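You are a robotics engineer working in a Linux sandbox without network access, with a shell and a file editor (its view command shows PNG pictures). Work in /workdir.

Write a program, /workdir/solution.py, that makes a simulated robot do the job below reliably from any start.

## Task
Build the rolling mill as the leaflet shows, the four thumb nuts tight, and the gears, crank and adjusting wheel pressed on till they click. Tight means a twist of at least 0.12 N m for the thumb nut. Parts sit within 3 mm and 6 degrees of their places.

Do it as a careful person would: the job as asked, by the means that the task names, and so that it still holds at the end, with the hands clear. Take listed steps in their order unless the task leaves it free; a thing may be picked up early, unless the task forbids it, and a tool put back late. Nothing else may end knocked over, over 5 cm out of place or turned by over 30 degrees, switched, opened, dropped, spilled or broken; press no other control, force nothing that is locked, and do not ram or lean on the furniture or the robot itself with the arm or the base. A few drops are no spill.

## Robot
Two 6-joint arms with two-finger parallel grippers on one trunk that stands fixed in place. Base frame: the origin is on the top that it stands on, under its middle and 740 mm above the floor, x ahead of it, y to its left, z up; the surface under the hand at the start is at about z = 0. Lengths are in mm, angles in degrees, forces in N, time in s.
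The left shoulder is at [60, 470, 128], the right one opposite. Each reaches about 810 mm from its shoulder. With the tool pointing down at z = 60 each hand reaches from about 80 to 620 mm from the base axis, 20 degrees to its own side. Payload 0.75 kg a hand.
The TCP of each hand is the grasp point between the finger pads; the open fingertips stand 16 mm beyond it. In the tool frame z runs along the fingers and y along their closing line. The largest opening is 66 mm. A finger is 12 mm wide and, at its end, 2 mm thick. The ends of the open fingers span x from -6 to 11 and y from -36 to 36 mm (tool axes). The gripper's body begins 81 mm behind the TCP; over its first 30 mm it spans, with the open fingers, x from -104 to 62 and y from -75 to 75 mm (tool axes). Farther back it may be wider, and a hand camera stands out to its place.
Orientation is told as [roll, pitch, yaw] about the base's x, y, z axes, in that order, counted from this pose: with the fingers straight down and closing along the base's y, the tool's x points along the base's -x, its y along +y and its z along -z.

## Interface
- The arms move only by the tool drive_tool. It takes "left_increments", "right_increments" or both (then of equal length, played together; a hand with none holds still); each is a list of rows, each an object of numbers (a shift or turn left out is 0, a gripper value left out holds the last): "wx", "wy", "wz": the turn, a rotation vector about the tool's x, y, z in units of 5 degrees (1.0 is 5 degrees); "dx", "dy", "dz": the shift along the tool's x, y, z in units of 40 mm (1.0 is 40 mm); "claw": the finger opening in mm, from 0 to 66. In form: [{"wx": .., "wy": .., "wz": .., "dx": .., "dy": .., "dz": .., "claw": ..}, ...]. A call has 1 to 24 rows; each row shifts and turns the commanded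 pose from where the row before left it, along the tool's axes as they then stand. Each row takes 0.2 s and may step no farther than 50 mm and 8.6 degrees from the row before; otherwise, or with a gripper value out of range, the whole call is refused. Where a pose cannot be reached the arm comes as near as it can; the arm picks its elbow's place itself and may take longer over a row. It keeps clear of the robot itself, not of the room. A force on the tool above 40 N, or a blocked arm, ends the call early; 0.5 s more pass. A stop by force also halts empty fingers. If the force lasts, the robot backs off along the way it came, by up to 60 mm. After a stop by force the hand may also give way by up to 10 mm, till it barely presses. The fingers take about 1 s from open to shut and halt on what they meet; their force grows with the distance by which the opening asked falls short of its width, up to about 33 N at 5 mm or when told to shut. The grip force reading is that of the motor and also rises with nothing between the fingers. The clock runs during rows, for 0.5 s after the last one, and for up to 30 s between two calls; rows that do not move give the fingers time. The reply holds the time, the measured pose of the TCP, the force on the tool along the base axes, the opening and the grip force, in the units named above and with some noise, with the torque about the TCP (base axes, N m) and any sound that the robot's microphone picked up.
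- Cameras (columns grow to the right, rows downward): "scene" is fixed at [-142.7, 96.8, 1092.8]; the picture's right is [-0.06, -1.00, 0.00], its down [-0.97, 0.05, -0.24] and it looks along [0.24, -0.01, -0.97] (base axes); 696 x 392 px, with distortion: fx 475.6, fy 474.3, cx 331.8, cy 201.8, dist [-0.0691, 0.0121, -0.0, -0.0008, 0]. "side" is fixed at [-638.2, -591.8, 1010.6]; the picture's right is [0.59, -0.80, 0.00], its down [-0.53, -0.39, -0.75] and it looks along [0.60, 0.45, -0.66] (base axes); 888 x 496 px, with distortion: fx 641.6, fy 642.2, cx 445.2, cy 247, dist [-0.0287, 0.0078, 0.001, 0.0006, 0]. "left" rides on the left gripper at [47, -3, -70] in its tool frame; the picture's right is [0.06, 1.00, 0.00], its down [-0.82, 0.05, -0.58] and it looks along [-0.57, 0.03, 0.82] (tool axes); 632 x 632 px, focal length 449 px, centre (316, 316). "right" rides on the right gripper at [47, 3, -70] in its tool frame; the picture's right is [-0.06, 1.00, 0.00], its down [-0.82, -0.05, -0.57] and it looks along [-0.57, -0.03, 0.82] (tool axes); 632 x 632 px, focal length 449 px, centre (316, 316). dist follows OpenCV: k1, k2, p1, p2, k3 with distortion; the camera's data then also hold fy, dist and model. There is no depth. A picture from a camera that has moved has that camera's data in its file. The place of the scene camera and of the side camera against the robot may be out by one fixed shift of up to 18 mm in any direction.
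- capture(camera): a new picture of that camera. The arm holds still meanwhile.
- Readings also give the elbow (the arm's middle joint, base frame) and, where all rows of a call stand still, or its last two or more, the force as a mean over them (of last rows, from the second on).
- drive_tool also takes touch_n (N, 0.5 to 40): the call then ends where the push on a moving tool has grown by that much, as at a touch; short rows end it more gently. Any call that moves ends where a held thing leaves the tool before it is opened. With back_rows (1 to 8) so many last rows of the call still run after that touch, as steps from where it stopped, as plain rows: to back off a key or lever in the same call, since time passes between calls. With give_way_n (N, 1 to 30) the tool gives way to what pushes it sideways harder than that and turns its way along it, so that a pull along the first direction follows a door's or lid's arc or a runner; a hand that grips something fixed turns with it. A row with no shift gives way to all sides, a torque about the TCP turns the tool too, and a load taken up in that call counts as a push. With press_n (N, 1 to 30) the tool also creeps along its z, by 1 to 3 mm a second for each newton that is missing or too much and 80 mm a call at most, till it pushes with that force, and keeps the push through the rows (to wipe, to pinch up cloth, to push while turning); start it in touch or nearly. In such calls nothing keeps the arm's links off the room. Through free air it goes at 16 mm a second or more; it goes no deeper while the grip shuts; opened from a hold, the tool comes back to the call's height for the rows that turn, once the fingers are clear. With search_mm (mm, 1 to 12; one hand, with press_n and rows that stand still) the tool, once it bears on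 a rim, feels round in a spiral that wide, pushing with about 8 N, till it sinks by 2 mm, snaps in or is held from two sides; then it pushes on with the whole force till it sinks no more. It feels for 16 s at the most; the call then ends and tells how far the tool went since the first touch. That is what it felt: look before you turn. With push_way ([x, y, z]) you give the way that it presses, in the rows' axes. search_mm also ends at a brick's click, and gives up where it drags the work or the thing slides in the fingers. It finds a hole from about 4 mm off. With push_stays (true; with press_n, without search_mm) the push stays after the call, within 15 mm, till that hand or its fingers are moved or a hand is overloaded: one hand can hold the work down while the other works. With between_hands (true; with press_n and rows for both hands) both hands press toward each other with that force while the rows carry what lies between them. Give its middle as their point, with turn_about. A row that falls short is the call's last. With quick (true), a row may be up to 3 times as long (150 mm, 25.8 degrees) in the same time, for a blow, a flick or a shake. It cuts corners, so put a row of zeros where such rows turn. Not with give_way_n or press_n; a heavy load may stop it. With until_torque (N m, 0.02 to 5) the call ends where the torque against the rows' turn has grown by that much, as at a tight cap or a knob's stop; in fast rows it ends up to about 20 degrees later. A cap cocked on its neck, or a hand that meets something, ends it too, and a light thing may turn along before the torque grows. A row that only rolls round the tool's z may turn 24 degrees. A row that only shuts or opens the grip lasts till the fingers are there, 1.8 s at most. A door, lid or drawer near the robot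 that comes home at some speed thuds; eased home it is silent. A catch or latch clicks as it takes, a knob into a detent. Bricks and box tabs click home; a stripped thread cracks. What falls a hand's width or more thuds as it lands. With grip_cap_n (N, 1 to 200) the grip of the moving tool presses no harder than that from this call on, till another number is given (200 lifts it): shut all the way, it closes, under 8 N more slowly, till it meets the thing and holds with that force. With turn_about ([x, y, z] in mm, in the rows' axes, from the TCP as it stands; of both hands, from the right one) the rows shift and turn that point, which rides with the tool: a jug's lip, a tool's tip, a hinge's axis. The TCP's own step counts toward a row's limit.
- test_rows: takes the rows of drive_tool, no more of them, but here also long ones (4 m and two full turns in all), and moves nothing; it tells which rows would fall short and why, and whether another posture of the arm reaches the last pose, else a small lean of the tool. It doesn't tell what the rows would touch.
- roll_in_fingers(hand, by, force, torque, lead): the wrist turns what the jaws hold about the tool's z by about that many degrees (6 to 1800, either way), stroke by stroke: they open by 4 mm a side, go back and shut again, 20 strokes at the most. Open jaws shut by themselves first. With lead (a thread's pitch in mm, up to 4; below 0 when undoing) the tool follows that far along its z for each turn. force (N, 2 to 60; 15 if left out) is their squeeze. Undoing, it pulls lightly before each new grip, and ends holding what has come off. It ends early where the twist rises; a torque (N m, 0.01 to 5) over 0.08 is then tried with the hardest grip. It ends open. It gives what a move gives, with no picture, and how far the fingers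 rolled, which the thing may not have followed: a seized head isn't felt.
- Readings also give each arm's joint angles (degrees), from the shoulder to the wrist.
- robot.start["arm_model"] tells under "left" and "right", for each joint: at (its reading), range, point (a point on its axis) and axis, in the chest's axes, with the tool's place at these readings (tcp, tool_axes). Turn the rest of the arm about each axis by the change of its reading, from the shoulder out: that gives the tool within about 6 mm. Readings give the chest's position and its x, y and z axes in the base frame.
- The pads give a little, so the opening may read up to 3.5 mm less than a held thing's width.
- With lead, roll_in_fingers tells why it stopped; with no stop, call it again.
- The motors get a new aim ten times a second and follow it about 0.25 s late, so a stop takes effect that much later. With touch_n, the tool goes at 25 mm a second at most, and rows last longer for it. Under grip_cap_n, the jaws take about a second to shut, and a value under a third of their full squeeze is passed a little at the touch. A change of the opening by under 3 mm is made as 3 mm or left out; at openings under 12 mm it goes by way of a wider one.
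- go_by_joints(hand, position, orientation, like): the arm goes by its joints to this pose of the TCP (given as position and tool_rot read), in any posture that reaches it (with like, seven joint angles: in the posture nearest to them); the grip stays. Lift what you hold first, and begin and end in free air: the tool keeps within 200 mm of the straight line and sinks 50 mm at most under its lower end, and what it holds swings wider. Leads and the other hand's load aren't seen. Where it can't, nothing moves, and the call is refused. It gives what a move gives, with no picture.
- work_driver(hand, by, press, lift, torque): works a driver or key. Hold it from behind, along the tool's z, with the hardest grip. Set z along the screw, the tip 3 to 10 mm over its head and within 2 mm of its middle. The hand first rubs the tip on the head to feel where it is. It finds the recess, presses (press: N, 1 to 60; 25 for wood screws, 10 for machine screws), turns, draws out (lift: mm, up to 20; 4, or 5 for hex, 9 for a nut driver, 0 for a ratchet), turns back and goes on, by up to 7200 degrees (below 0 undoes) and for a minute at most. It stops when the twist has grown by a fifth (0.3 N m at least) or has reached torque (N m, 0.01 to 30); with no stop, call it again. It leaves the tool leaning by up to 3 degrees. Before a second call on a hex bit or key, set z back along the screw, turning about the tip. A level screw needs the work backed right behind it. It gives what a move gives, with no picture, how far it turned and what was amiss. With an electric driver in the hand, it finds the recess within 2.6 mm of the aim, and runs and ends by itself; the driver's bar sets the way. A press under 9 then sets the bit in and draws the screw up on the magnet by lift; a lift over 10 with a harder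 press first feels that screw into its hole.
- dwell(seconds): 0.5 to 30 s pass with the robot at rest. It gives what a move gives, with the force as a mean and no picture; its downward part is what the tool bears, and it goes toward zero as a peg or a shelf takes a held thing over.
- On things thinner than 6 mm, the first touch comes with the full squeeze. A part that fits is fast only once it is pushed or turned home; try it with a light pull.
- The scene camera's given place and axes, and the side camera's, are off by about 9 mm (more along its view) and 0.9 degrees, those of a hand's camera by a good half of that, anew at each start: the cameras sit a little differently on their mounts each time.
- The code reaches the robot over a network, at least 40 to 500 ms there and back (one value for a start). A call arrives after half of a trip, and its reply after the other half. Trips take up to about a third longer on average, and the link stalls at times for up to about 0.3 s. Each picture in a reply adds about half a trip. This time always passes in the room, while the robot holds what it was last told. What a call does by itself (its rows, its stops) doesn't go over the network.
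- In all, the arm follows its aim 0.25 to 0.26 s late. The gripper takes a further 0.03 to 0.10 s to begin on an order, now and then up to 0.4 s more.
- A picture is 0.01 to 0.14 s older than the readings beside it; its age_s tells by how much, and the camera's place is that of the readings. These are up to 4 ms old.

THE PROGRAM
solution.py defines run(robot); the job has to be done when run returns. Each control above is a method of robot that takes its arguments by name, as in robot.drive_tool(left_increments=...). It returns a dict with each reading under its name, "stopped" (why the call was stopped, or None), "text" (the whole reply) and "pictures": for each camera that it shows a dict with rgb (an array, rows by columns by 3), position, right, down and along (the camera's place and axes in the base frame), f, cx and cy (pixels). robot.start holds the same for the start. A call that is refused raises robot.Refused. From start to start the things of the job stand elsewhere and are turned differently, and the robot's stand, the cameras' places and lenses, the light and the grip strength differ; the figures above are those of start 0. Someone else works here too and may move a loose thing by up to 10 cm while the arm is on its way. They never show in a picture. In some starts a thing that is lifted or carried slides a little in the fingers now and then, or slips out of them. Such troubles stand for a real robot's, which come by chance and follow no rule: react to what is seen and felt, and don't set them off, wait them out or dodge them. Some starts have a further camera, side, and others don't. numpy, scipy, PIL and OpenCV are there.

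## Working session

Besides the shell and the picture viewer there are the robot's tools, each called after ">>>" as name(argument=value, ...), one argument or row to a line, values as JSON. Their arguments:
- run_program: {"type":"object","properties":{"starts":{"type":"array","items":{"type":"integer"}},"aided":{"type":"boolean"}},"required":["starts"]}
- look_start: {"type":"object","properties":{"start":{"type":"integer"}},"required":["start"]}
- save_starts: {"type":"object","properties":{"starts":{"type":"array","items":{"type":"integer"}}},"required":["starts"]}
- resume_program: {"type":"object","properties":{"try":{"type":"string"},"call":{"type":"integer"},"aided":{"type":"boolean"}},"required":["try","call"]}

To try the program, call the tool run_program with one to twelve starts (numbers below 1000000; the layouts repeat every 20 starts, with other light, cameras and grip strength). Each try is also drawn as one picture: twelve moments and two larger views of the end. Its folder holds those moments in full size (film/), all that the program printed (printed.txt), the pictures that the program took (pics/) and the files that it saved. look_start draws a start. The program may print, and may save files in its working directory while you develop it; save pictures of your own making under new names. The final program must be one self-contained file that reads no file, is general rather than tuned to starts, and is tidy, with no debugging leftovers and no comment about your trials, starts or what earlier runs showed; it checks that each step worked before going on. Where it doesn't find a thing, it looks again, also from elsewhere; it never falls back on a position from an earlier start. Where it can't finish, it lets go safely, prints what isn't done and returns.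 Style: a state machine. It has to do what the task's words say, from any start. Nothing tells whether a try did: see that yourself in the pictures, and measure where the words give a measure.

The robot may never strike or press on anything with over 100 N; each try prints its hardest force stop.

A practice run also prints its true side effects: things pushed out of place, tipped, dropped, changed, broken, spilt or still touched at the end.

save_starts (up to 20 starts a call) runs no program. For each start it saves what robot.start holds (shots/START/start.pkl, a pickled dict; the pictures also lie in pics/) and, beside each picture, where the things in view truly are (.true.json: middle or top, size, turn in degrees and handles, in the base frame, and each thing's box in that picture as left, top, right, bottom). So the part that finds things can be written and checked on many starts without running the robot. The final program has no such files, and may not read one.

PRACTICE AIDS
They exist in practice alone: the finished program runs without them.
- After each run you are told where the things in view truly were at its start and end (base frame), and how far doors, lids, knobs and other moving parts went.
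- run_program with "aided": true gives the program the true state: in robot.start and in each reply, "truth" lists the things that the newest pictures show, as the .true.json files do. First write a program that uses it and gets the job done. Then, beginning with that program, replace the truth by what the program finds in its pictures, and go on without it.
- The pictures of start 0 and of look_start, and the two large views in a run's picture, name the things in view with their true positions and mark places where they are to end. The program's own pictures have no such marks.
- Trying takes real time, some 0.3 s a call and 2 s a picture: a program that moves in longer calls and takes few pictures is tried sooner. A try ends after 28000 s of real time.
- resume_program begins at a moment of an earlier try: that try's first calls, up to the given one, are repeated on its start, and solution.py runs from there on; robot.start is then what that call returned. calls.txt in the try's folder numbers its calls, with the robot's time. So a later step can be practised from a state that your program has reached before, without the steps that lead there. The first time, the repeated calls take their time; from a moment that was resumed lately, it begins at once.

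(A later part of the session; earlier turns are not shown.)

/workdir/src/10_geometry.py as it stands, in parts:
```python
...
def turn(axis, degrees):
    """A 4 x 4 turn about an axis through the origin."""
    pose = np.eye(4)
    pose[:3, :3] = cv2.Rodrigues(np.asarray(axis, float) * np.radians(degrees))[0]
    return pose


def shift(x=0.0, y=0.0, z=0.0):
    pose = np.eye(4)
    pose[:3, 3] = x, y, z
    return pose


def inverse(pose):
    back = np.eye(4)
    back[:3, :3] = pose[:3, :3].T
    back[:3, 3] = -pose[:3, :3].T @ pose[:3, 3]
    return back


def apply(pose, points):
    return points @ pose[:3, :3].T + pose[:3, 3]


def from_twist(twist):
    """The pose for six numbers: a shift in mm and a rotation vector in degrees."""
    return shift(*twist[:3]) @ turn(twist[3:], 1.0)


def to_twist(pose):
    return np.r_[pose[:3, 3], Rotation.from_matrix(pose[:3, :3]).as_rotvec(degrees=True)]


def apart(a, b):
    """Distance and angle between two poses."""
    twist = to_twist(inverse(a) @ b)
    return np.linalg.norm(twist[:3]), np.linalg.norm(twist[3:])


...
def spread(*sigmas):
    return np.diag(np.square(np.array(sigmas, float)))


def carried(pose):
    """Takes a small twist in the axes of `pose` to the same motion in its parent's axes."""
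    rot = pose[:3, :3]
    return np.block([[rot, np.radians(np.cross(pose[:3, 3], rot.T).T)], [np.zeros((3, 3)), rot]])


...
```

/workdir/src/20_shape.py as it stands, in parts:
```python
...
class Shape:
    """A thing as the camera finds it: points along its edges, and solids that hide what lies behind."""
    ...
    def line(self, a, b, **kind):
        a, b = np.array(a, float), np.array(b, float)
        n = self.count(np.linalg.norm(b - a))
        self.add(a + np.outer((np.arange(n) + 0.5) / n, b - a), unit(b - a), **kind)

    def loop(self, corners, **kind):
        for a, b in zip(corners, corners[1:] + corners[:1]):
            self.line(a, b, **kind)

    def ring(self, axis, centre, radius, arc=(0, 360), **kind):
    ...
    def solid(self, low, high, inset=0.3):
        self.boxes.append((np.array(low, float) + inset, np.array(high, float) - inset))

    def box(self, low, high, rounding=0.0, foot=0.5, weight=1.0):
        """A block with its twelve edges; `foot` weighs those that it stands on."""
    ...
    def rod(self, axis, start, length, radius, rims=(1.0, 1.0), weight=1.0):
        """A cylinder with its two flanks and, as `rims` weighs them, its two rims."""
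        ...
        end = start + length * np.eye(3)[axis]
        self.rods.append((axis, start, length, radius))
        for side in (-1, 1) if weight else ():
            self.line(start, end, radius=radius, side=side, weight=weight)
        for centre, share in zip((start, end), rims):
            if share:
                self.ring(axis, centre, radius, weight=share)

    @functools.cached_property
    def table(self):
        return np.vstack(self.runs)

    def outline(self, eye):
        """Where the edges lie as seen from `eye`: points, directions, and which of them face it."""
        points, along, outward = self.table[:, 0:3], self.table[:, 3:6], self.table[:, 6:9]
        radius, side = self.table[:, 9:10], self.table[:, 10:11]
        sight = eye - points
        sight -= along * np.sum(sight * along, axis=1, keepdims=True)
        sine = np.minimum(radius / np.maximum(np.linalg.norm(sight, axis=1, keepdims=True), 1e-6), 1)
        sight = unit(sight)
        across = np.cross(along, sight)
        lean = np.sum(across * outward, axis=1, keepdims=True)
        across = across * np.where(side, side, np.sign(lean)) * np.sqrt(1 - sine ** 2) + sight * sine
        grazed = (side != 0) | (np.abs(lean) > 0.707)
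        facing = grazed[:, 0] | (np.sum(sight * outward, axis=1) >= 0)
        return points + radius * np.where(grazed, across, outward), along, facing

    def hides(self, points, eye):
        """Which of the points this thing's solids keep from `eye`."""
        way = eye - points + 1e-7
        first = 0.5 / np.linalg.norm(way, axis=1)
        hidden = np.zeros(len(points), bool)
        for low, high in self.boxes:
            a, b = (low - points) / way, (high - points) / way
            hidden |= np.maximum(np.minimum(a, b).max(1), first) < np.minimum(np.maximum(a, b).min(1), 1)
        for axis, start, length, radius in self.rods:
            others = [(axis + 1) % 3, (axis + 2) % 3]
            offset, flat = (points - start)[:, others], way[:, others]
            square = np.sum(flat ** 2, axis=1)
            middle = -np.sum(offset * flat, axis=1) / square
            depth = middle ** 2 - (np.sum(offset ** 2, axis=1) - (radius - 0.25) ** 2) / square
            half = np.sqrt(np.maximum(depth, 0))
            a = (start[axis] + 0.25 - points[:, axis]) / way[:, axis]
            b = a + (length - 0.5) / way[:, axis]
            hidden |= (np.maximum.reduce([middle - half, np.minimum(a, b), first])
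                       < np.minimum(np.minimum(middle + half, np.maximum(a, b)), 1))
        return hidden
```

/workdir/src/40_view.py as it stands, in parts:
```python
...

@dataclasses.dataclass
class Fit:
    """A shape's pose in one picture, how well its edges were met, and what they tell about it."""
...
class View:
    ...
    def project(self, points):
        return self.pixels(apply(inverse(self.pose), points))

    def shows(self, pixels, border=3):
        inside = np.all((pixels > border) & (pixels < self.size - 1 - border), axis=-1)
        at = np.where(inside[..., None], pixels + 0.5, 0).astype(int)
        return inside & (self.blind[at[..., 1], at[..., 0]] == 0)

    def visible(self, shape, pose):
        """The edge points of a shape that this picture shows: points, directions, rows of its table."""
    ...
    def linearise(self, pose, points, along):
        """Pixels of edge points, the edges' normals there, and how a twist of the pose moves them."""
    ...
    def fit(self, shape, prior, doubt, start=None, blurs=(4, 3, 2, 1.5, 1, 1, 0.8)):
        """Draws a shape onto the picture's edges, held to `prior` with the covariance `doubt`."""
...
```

View /workdir/pics/a.png

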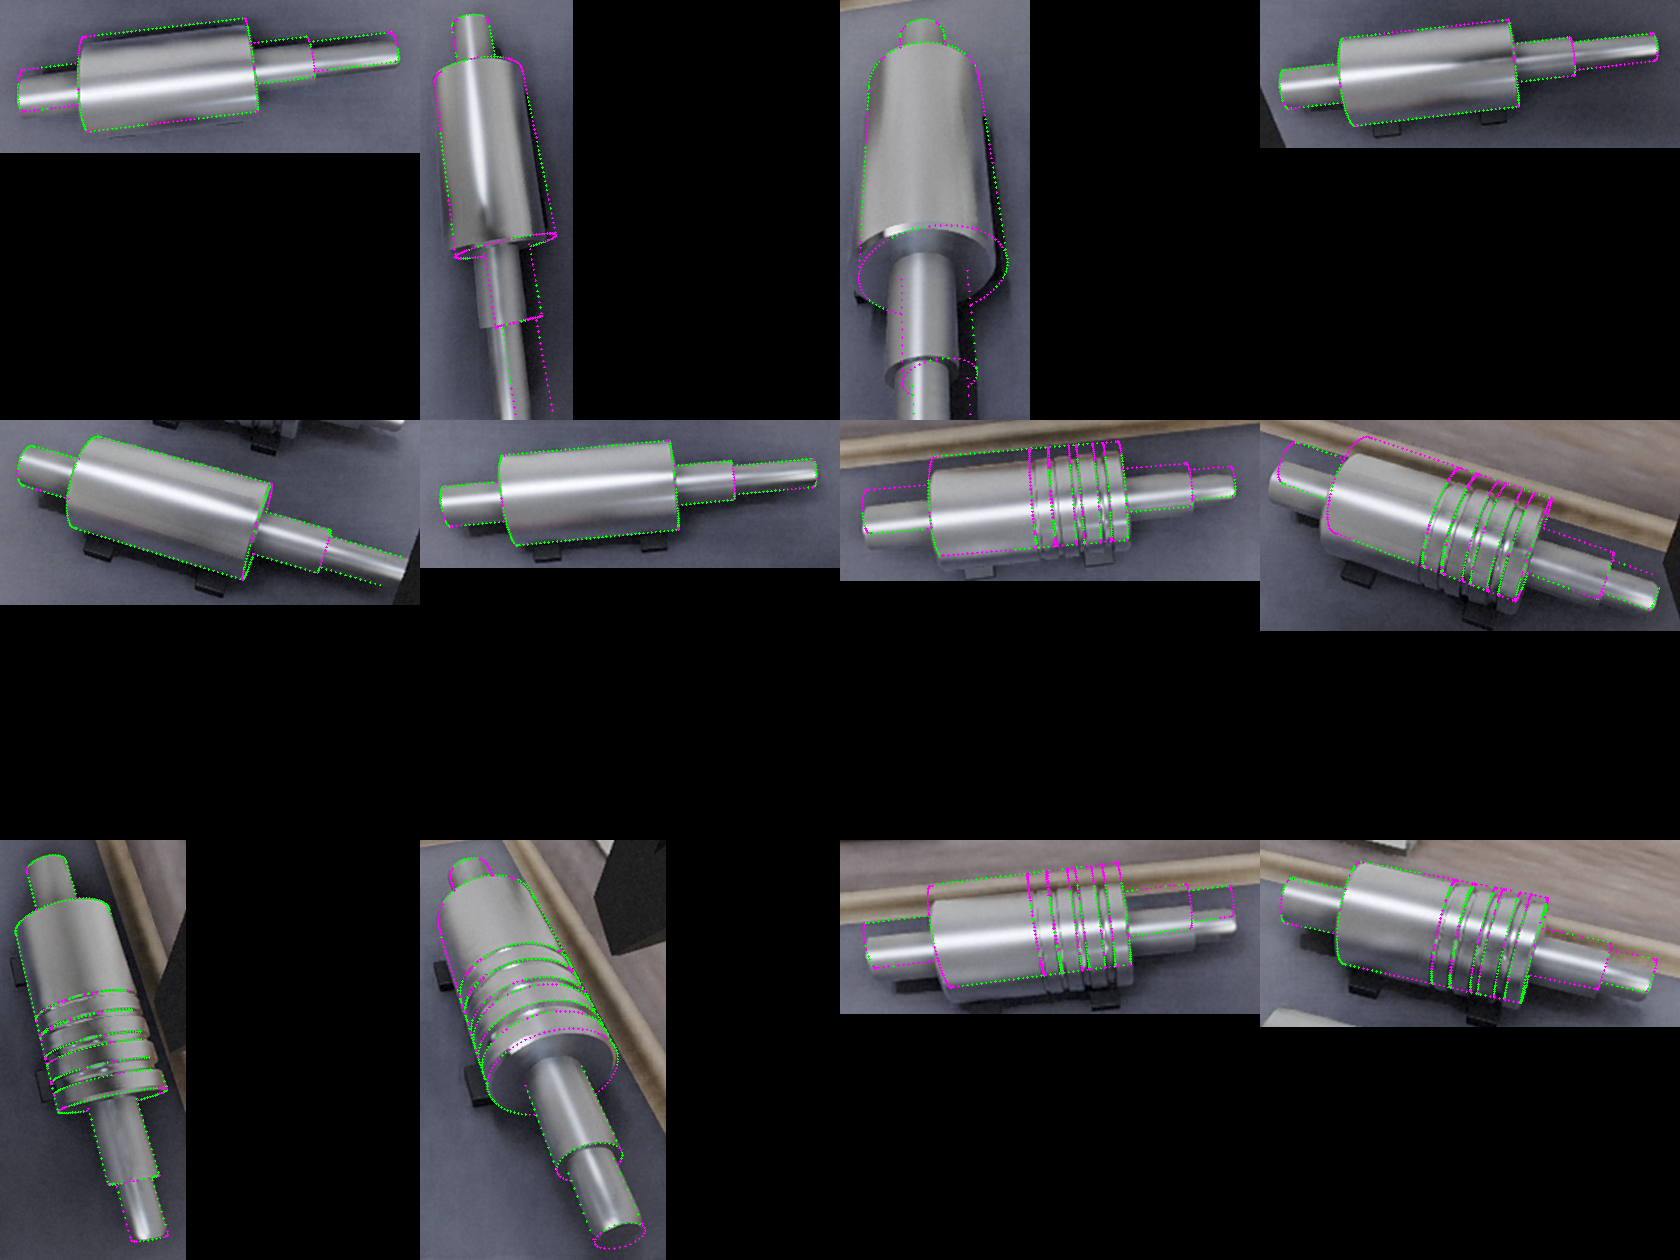

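```bash
cd /workdir; cat > src/00_head.py <<'E'
"""Builds the rolling mill of the leaflet with two soft-jointed arms.

Every thing is found by fitting its edges in the hand cameras' pictures.  One Kalman filter holds
the things' poses together with the errors of the arms and cameras, so each part is aimed at its
place as the hand that holds it sees both.  A state machine takes the leaflet's steps in order and
checks each before the next.  Lengths are in mm, angles in degrees, forces in N.
"""

import dataclasses
import functools
import itertools

import cv2
import numpy as np
from scipy.spatial.transform import Rotation


E
cat > src/30_parts.py <<'E'
# ---------------------------------------------------------------- the mill's parts
# Upright parts have their origin under their middle, rollers in the middle of the barrel.
# The frame's x runs along the rollers to the drive side; its nameplate faces -y.

POSTS = list(itertools.product((-40, 40), (-22, 22)))
POST_TOP = 145.2
TRAY_FLOOR = 6.0


def frame_shape(posts):
    shape = Shape(2.0)
    shape.box((-61.8, -54.8, 0), (61.8, 54.8, 10), rounding=1.3)
    shape.box((-51.3, -33.1, 6), (51.3, 33.1, 50), rounding=3.4, foot=0)
    shape.loop([(x, -33.2, z) for x, z in ((-35.2, 17.8), (35.2, 17.8), (35.2, 43.3), (-35.2, 43.3))])
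    for x, y in itertools.product((-48, 48), (-44, 44)):
        shape.loop([(x + 6.26 * np.sin(a), y + 6.26 * np.cos(a), 17) for a in np.arange(6) * np.pi / 3])
        shape.rod(2, (x, y, 10), 7, 5.6, rims=(0, 0), weight=0)
    for x, y in posts:
        shape.rod(2, (x, y, 50), 82, 4, rims=(0, 0))
        shape.rod(2, (x, y, 132), POST_TOP - 132.7, 4, rims=(0, 0), weight=0.5)
        shape.ring(2, (x, y, POST_TOP), 3, weight=1.5)
    return shape


def block_shape(height, notch_below, notch_above):
    shape = Shape()
    half, end, notch = 8.9, 29.85, 7.4
    shape.solid((-9, -notch - 1, notch * notch_below), (9, notch + 1, height - notch * notch_above))
    for side in (-1, 1):
        shape.solid((-9, min(side * notch, side * 30), 0), (9, max(side * notch, side * 30), height))
        shape.ring(2, (0, side * 22, height - 1), 4.4, bright=-1, weight=1.5)
        for y in (-end, end):
            shape.line((side * half, y, 0), (side * half, y, height))
    for z, notched, arc, weight in ((0, notch_below, (0, 180), 0.6), (height, notch_above, (180, 360), 1.0)):
        for first, last in ((-end, -notch), (notch, end)) if notched else ((-end, end),):
            shape.loop([(-half, first, z), (half, first, z), (half, last, z), (-half, last, z)], weight=weight)
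        for x in (-half, half) if notched else ():
            shape.ring(0, (x, 0, z), notch, arc)
    return shape


def roller_shape(tip, grooves=()):
    shape = Shape()
    shape.rod(0, (-29.5, 0, 0), 59, 15.9)
    shape.rod(0, (-52, 0, 0), 22.5, 7, rims=(1, 0))
    shape.rod(0, (29.5, 0, 0), 21.5, 7, rims=(0, 1))
    shape.rod(0, (51, 0, 0), tip - 51, 5, rims=(0, 1))
    for x in grooves:
        shape.ring(0, (x, 0, 0), 15.9, weight=0.3)
    return shape


def yoke_shape():
    shape = Shape()
    quarter = [(48.9, 29.9), (31.1, 29.9), (31.1, 14.9)]
    half = quarter + [(-x, y) for x, y in reversed(quarter)]
    corners = half + [(-x, -y) for x, y in half]
    shape.loop([(x, y, 0) for x, y in corners], weight=0.6)
    shape.loop([(x, y, 11.7) for x, y in corners])
    for x, y in corners:
        shape.line((x, y, 0), (x, y, 11.7))
    for x, y in POSTS:
        shape.ring(2, (x, y, 10.8), 4.4, bright=-1, weight=1.5)
    shape.solid((-32, -15, 0), (32, 15, 11.7))
    shape.solid((-49, -30, 0), (-31, 30, 11.7))
    shape.solid((31, -30, 0), (49, 30, 11.7))
    shape.rod(2, (0, 0, 11.7), 8.3, 10.3, rims=(0.5, 1))
    shape.rod(2, (0, 0, 20), 11.3, 4, rims=(0, 0))
    shape.ring(2, (0, 0, 32), 3.3)
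    return shape


def nut_shape():
    shape = Shape(1.0)
    shape.rod(2, (0, 0, 0), 12.8, 10.45, rims=(0.5, 0))
    shape.ring(2, (0, 0, 14), 9.45)
    shape.ring(2, (0, 0, 12.7), 4.3, bright=-1, weight=2)
    return shape


def add_hub(shape, foot):
    shape.rod(2, (0, 0, foot), 13.6 - foot, 10.3, rims=(0.5, 1))
    shape.ring(2, (0, 0, 13.5), 5.15, bright=-1, weight=2)


def gear_shape():
    shape = Shape(1.0)
    shape.rod(2, (0, 0, 0), 8, 16.6, rims=(0.3, 0.6), weight=0.5)
    add_hub(shape, 8)
    return shape


def crank_shape():
    shape = Shape()
    add_hub(shape, 0)
    shape.box((7, -6.9, 0), (54.7, 6.9, 6.6), rounding=1.0)
    shape.rod(2, (46.8, 0, 9), 40, 7.8, rims=(0, 0))
    shape.ring(2, (46.8, 0, 53.7), 5.5, weight=0.5)
    return shape


def wheel_shape():
    shape = Shape(1.2)
    shape.rod(2, (0, 0, 0), 13, 10, rims=(0, 0), weight=0)
    shape.rod(2, (0, 0, 13), 10, 21.85, rims=(0.7, 1))
    shape.ring(2, (0, 0, 25.3), 20, weight=0.4)
    for angle in range(0, 360, 18):
        tick = apply(turn(Z, angle), np.array([(14, -0.45, 25.5), (18.3, -0.45, 25.5), (18.3, 0.45, 25.5), (14, 0.45, 25.5)]))
        shape.line(*tick[:2], bright=1)
        shape.line(*tick[2:], bright=1)
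    return shape


@dataclasses.dataclass(eq=False)
class Kind:
    """A sort of part: its looks, the turn after which they repeat, and how high its origin rests."""
    name: str
    shape: Shape
    colour: str
    spots: list
    period: float
    rest: float = 0.0


def around(radius, height):
    return [(radius, 0, height), (0, radius, height), (-radius, 0, height), (0, -radius, height)]


def on_block(height):
    return [(x, y, height) for x in (-4, 4) for y in (-12, 12)]


ON_ROLLER = [(x, 0, 16) for x in (-22, -14, -6)] + [(40, 0, 7)]
PLINTH = Kind("frame", frame_shape([]), "green", [(x, y, 50) for x in (-22, 22) for y in (-15, 15)], 360)
FRAME = dataclasses.replace(PLINTH, shape=frame_shape(POSTS))
BEARING = Kind("bottom bearing", block_shape(20, False, True), "copper", on_block(20), 180)
SPACER = Kind("spacer bearing", block_shape(33, True, True), "brass", on_block(33), 180)
PRESSURE = Kind("pressure block", block_shape(21, True, False), "grey", on_block(21), 180)
PLAIN = Kind("plain roller", roller_shape(81.5), "grey", ON_ROLLER, 360, 16)
GROOVED = Kind("grooved roller", roller_shape(64.7, (1.1, 7.1, 13.5, 16, 21.2, 24.5)), "grey", ON_ROLLER, 360, 16)
YOKE = Kind("yoke", yoke_shape(), "green", [(x, 0, 11.7) for x in (-40, -26, 26, 40)], 180)
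NUT = Kind("thumb nut", nut_shape(), "brass", around(7.4, 14), 0)
GEAR = Kind("gear", gear_shape(), "grey", around(8, 14), 0)
CRANK = Kind("crank", crank_shape(), "red", around(8, 14), 360)
WHEEL = Kind("adjusting wheel", wheel_shape(), "black", around(7, 25), 18)

COLOURS = {
    # bounds on log(red / green), log(green / blue) and the brightness against the picture's median
    "green": ((-2.0, -0.15), (-0.05, 1.0), (0.1, 9)),
    "red": ((0.55, 4.0), (-0.4, 0.5), (0.1, 9)),
    "copper": ((0.17, 1.1), (0.05, 0.9), (0.3, 9)),
    "brass": ((-0.05, 0.35), (0.12, 2.5), (0.3, 9)),
    "grey": ((-0.18, 0.12), (-0.25, 0.13), (0.7, 9)),
    "black": ((-0.3, 0.25), (-0.35, 0.25), (0, 1.1)),
}


E
python3 - <<'E'
s=open('/workdir/src/20_shape.py').read()
s=s.rstrip()+'''

    def distance(self, points):
        """How far the points lie from this thing's solids."""
        gaps = [np.maximum(low - points, points - high) for low, high in self.boxes]
        for axis, start, length, radius in self.rods:
            offset = np.roll(points - start, -axis, axis=-1)
            gaps.append(np.stack([np.abs(offset[..., 0] - length / 2) - length / 2,
                                  np.hypot(offset[..., 1], offset[..., 2]) - radius], axis=-1))
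        return np.min([np.linalg.norm(np.maximum(gap, 0), axis=-1) + np.minimum(gap.max(axis=-1), 0) for gap in gaps], axis=0)


'''
open('/workdir/src/20_shape.py','w').write(s)
s=open('/workdir/src/40_view.py').read()
s=s.rstrip()+'''

    @functools.cached_property
    def field(self):
        """The edges' directions as doubled angles, blurred so that a rough pose already meets them."""
        gx, gy = self.slope
        xx, yy, xy = np.sum(gx * gx, axis=2), np.sum(gy * gy, axis=2), np.sum(gx * gy, axis=2)
        field = np.dstack([xx - yy, 2 * xy]) * ((self.blind == 0) / (xx + yy + 16))[..., None]
        return cv2.GaussianBlur(field.astype(np.float32), (0, 0), 2.0)

    def scan(self, shape, pose, twists):
        """Rough scores of a shape at many small twists off a pose."""
        points, along, rows = self.visible(shape, pose)
        if len(rows) < 20:
            return np.zeros(len(twists))
        points, along, rows = (values[::len(rows) // 120 + 1] for values in (points, along, rows))
        _, normals, _, stretch = self.linearise(pose, points, along)
        moved = points + twists[:, None, :3] + np.cross(np.radians(twists[:, None, 3:]), points)
        field = cv2.remap(self.field, self.project(apply(pose, moved)).astype(np.float32), None, cv2.INTER_LINEAR)
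        nx, ny = normals.T
        weights = shape.table[rows, 11] * np.minimum(stretch * shape.spacing, 5.0)
        return (field[..., 0] * (nx * nx - ny * ny) + field[..., 1] * 2 * nx * ny) @ weights / weights.sum()

    def locate(self, shape, prior, doubt):
        """The best fit of a shape that is expected at `prior`, begun from several likely poses."""
        points, along, rows = self.visible(shape, prior)
        if len(rows) < 20:
            return Fit(prior)
        rates = self.linearise(prior, points, along)[2]
        root = np.linalg.cholesky(doubt)
        starts = [np.zeros(6)]
        if np.sqrt(np.mean(np.sum((rates @ root) ** 2, axis=1))) > 1.5:
            twists = DRAWS @ root.T
            scores = self.scan(shape, prior, twists) - 0.002 * np.sum(DRAWS ** 2, axis=1)
            for twist in twists[np.argsort(-scores)[:12]]:
                if len(starts) < 4 and all(np.std(rates @ (twist - other)) > 2.5 for other in starts):
                    starts.append(twist)
        fits = [self.fit(shape, prior, doubt, prior @ from_twist(twist)) for twist in starts]
        strain = [np.sum(np.linalg.solve(root, to_twist(inverse(prior) @ fit.pose)) ** 2) for fit in fits]
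        return fits[np.argmax([fit.score - 0.002 * cost for fit, cost in zip(fits, strain)])]

    @functools.cached_property
    def tones(self):
        red, green, blue = np.moveaxis(cv2.blur(self.rgb.astype(np.float32), (3, 3)) + 2, 2, 0)
        brightness = np.maximum(red, green)
        return np.dstack([np.log(red / green), np.log(green / blue), brightness / np.median(brightness[self.blind == 0])])

    def coloured(self, colour, points):
        """Which of the points show a colour."""
        pixels = self.project(points)
        shown = self.shows(pixels)
        at = np.where(shown[..., None], pixels + 0.5, 0).astype(int)
        tones = self.tones[at[..., 1], at[..., 0]]
        low, high = np.transpose(COLOURS[colour])
        return shown & np.all((tones > low) & (tones < high), axis=-1)

    def search(self, kind, low, high, level, headings, most):
        """The likeliest poses of a kind of part that rests at `level` between the corners `low` and `high`."""
        side = 32
        grid = np.array([(x, y, 0) for x in range(1 - side // 2, side // 2, 2) for y in range(1 - side // 2, side // 2, 2)])
        found = []
        for x, y in itertools.product(*(np.arange(a + side / 2, b + side / 2, side) for a, b in zip(low, high))):
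            for angle in headings:
                pose = shift(x, y, level + kind.rest) @ turn(Z, angle)
                spots = apply(pose, np.array(kind.spots))
                steps = grid[self.coloured(kind.colour, grid[:, None] + spots).mean(axis=1) > 0.7]
                if len(steps):
                    scores = self.scan(kind.shape, pose, np.hstack([steps @ pose[:3, :3], 0 * steps]))
                    found.append((scores.max(), shift(*steps[scores.argmax()]) @ pose))
        poses = []
        for score, pose in sorted(found, key=lambda entry: -entry[0]):
            if score > 0.08 and all(gap > 5 or angle > 20 for gap, angle in (apart(pose, other) for other in poses)):
                poses.append(pose)
                if len(poses) == most:
                    break
        return poses


'''
s=s.replace('''@dataclasses.dataclass
class Fit:''','''DRAWS = 1.3 * np.random.default_rng(0).standard_normal((1500, 6))


@dataclasses.dataclass
class Fit:''')
open('/workdir/src/40_view.py','w').write(s)
E
cat > src/50_belief.py <<'E'
# ---------------------------------------------------------------- what is believed

PICTURE_DOUBT = spread(0.15, 0.15, 0.25, 0.05, 0.05, 0.05)


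class Belief:
    """A Kalman filter over a tree of poses: joints, tools, cameras, the frame and its parts."""

    def __init__(self):
        self.nodes = []
        self.doubt = np.zeros((0, 0))

    def enlist(self, node):
        self.nodes.append(node)
        self.doubt = np.pad(self.doubt, (0, 6))
        return slice(len(self.doubt) - 6, len(self.doubt))

    def rates(self, node):
        """How the state's errors move a node, as a twist in the base frame."""
        rates = np.zeros((6, len(self.doubt)))
        while node is not None:
            rates[:, node.slot] = node.own_rates()
            node = node.parent
        return rates

    def relation(self, camera, node):
        """The rates of a node's pose as a camera sees it, and the doubt of that pose and of a picture of it."""
        rates = carried(inverse(node.pose)) @ (self.rates(node) - self.rates(camera))
        lens = carried(inverse(node.pose) @ camera.pose)
        return rates, rates @ self.doubt @ rates.T, lens @ PICTURE_DOUBT @ lens.T

    def learn(self, camera, node, fit):
        """Takes in what a fit tells about a node and the camera that saw it."""
        rates, known, noise = self.relation(camera, node)
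        surprise = fit.pull - fit.information @ to_twist(inverse(fit.pose) @ node.pose)
        gain = self.doubt @ rates.T @ np.linalg.inv(np.eye(6) + fit.information @ (known + noise))
        change = gain @ surprise
        self.doubt = self.doubt - gain @ fit.information @ rates @ self.doubt
        self.doubt = (self.doubt + self.doubt.T) / 2
        for each in self.nodes:
            each.nudge(change[each.slot])


class Node:
    """A pose that is known only roughly, relative to a parent (None for the base frame)."""

    def __init__(self, belief, parent, local, doubt):
        self.belief = belief
        self.slot = belief.enlist(self)
        self.attach(parent, local, doubt)

    def attach(self, parent, local, doubt):
        self.parent, self.local = parent, local
        self.fade(0.0, doubt)

    def fade(self, kept, doubt):
        """Keeps only a share of what is known about this node, and adds a doubt."""
        self.belief.doubt[self.slot] *= kept
        self.belief.doubt[:, self.slot] *= kept
        self.belief.doubt[self.slot, self.slot] += doubt

    @property
    def pose(self):
        return self.local if self.parent is None else self.parent.pose @ self.local

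    def own_rates(self):
        return carried(self.pose)

    def nudge(self, twist):
        self.local = self.local @ from_twist(twist)


class Thing(Node):
    """The frame or one of its parts."""

    def __init__(self, belief, kind, pose, doubt):
        super().__init__(belief, None, pose, doubt)
        self.kind = kind


E
cat > src/55_joints.py <<'E'
# ---------------------------------------------------------------- the arms' kinematics
# A posture is the six angles waist, shoulder, elbow, forearm roll, wrist pitch and wrist roll.

UPPER_ARM = np.array([59.55, 0, 300.0])
FOREARM, HAND_LENGTH = 300.0, 199.7
JOINT_RANGE = np.array([[-175, -104, 2, -175, -105, -175], [175, 70, 178, 175, 126, 175]])
DOWNWARD = turn(Y, 180)


class Joints(Node):
    """An arm's joints: their readings, and the offsets by which the true angles differ from them."""

    def __init__(self, belief, sign):
        super().__init__(belief, None, np.zeros(6), spread(*[2.5] * 6))
        self.sign = sign
        self.shoulder = np.array([60, -470 * sign, 128.0])
        self.axes = [sign * Z, Y, Y, sign * X, Y, sign * X]
        self.read = np.zeros(6)

    def chain(self, angles):
        """The pose of each joint's link, and last the tool's."""
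        links = [shift(*self.shoulder), np.eye(4), shift(*UPPER_ARM) @ turn(Y, -90), shift(FOREARM), np.eye(4), np.eye(4)]
        poses = [np.eye(4)]
        for link, axis, angle in zip(links, self.axes, angles):
            poses.append(poses[-1] @ link @ turn(axis, angle))
        return poses[1:] + [poses[-1] @ shift(HAND_LENGTH) @ turn(Y, 90)]

    def place(self, angles):
        return self.chain(angles)[-1]

    def solve(self, pose, wrist_up):
        """The angles that put the tool at a pose, with the wrist bent down or up; None beyond reach."""
        wrist = apply(pose, -HAND_LENGTH * Z) - self.shoulder
        out, span, upper = np.hypot(*wrist[:2]), np.linalg.norm(wrist), np.linalg.norm(UPPER_ARM)
        cosine = (upper ** 2 + span ** 2 - FOREARM ** 2) / (2 * upper * span)
        if abs(cosine) > 1:
            return None
        lean = np.arctan2(out, wrist[2]) - np.arccos(cosine)
        waist, shoulder, slope = np.degrees([
            np.arctan2(wrist[1], wrist[0]), lean - np.arctan2(UPPER_ARM[0], UPPER_ARM[2]),
            np.arctan2(upper * np.cos(lean) - wrist[2], out - upper * np.sin(lean))])
        rest = turn(Y, -slope) @ turn(Z, -waist) @ pose @ turn(Y, -90)
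        bend = -1 if wrist_up else 1
        roll, pitch, spin = np.degrees([
            np.arctan2(bend * rest[1, 0], -bend * rest[2, 0]), bend * np.arccos(np.clip(rest[0, 0], -1, 1)),
            np.arctan2(bend * rest[0, 1], bend * rest[0, 2])])
        return np.array([self.sign * waist, shoulder, slope - shoulder + 90, self.sign * roll, pitch, self.sign * spin])

    def nearest(self, pose, like):
        """Of the angles that put the tool at a pose, those nearest to `like`; None beyond reach."""
        both = [self.solve(pose, wrist_up) for wrist_up in (False, True)]
        return None if both[0] is None else min(both, key=lambda angles: np.abs(angles - like).sum())

    def screws(self, angles):
        """The twist in the base frame that one degree of each joint gives the tool."""
        return np.column_stack([carried(link) @ np.r_[0, 0, 0, axis] for link, axis in zip(self.chain(angles), self.axes)])

    @property
    def pose(self):
        return self.place(self.read + self.local)

    def own_rates(self):
        return self.screws(self.read + self.local)

    def nudge(self, twist):
        self.local = self.local + twist


E
```

```text
(no output)
```

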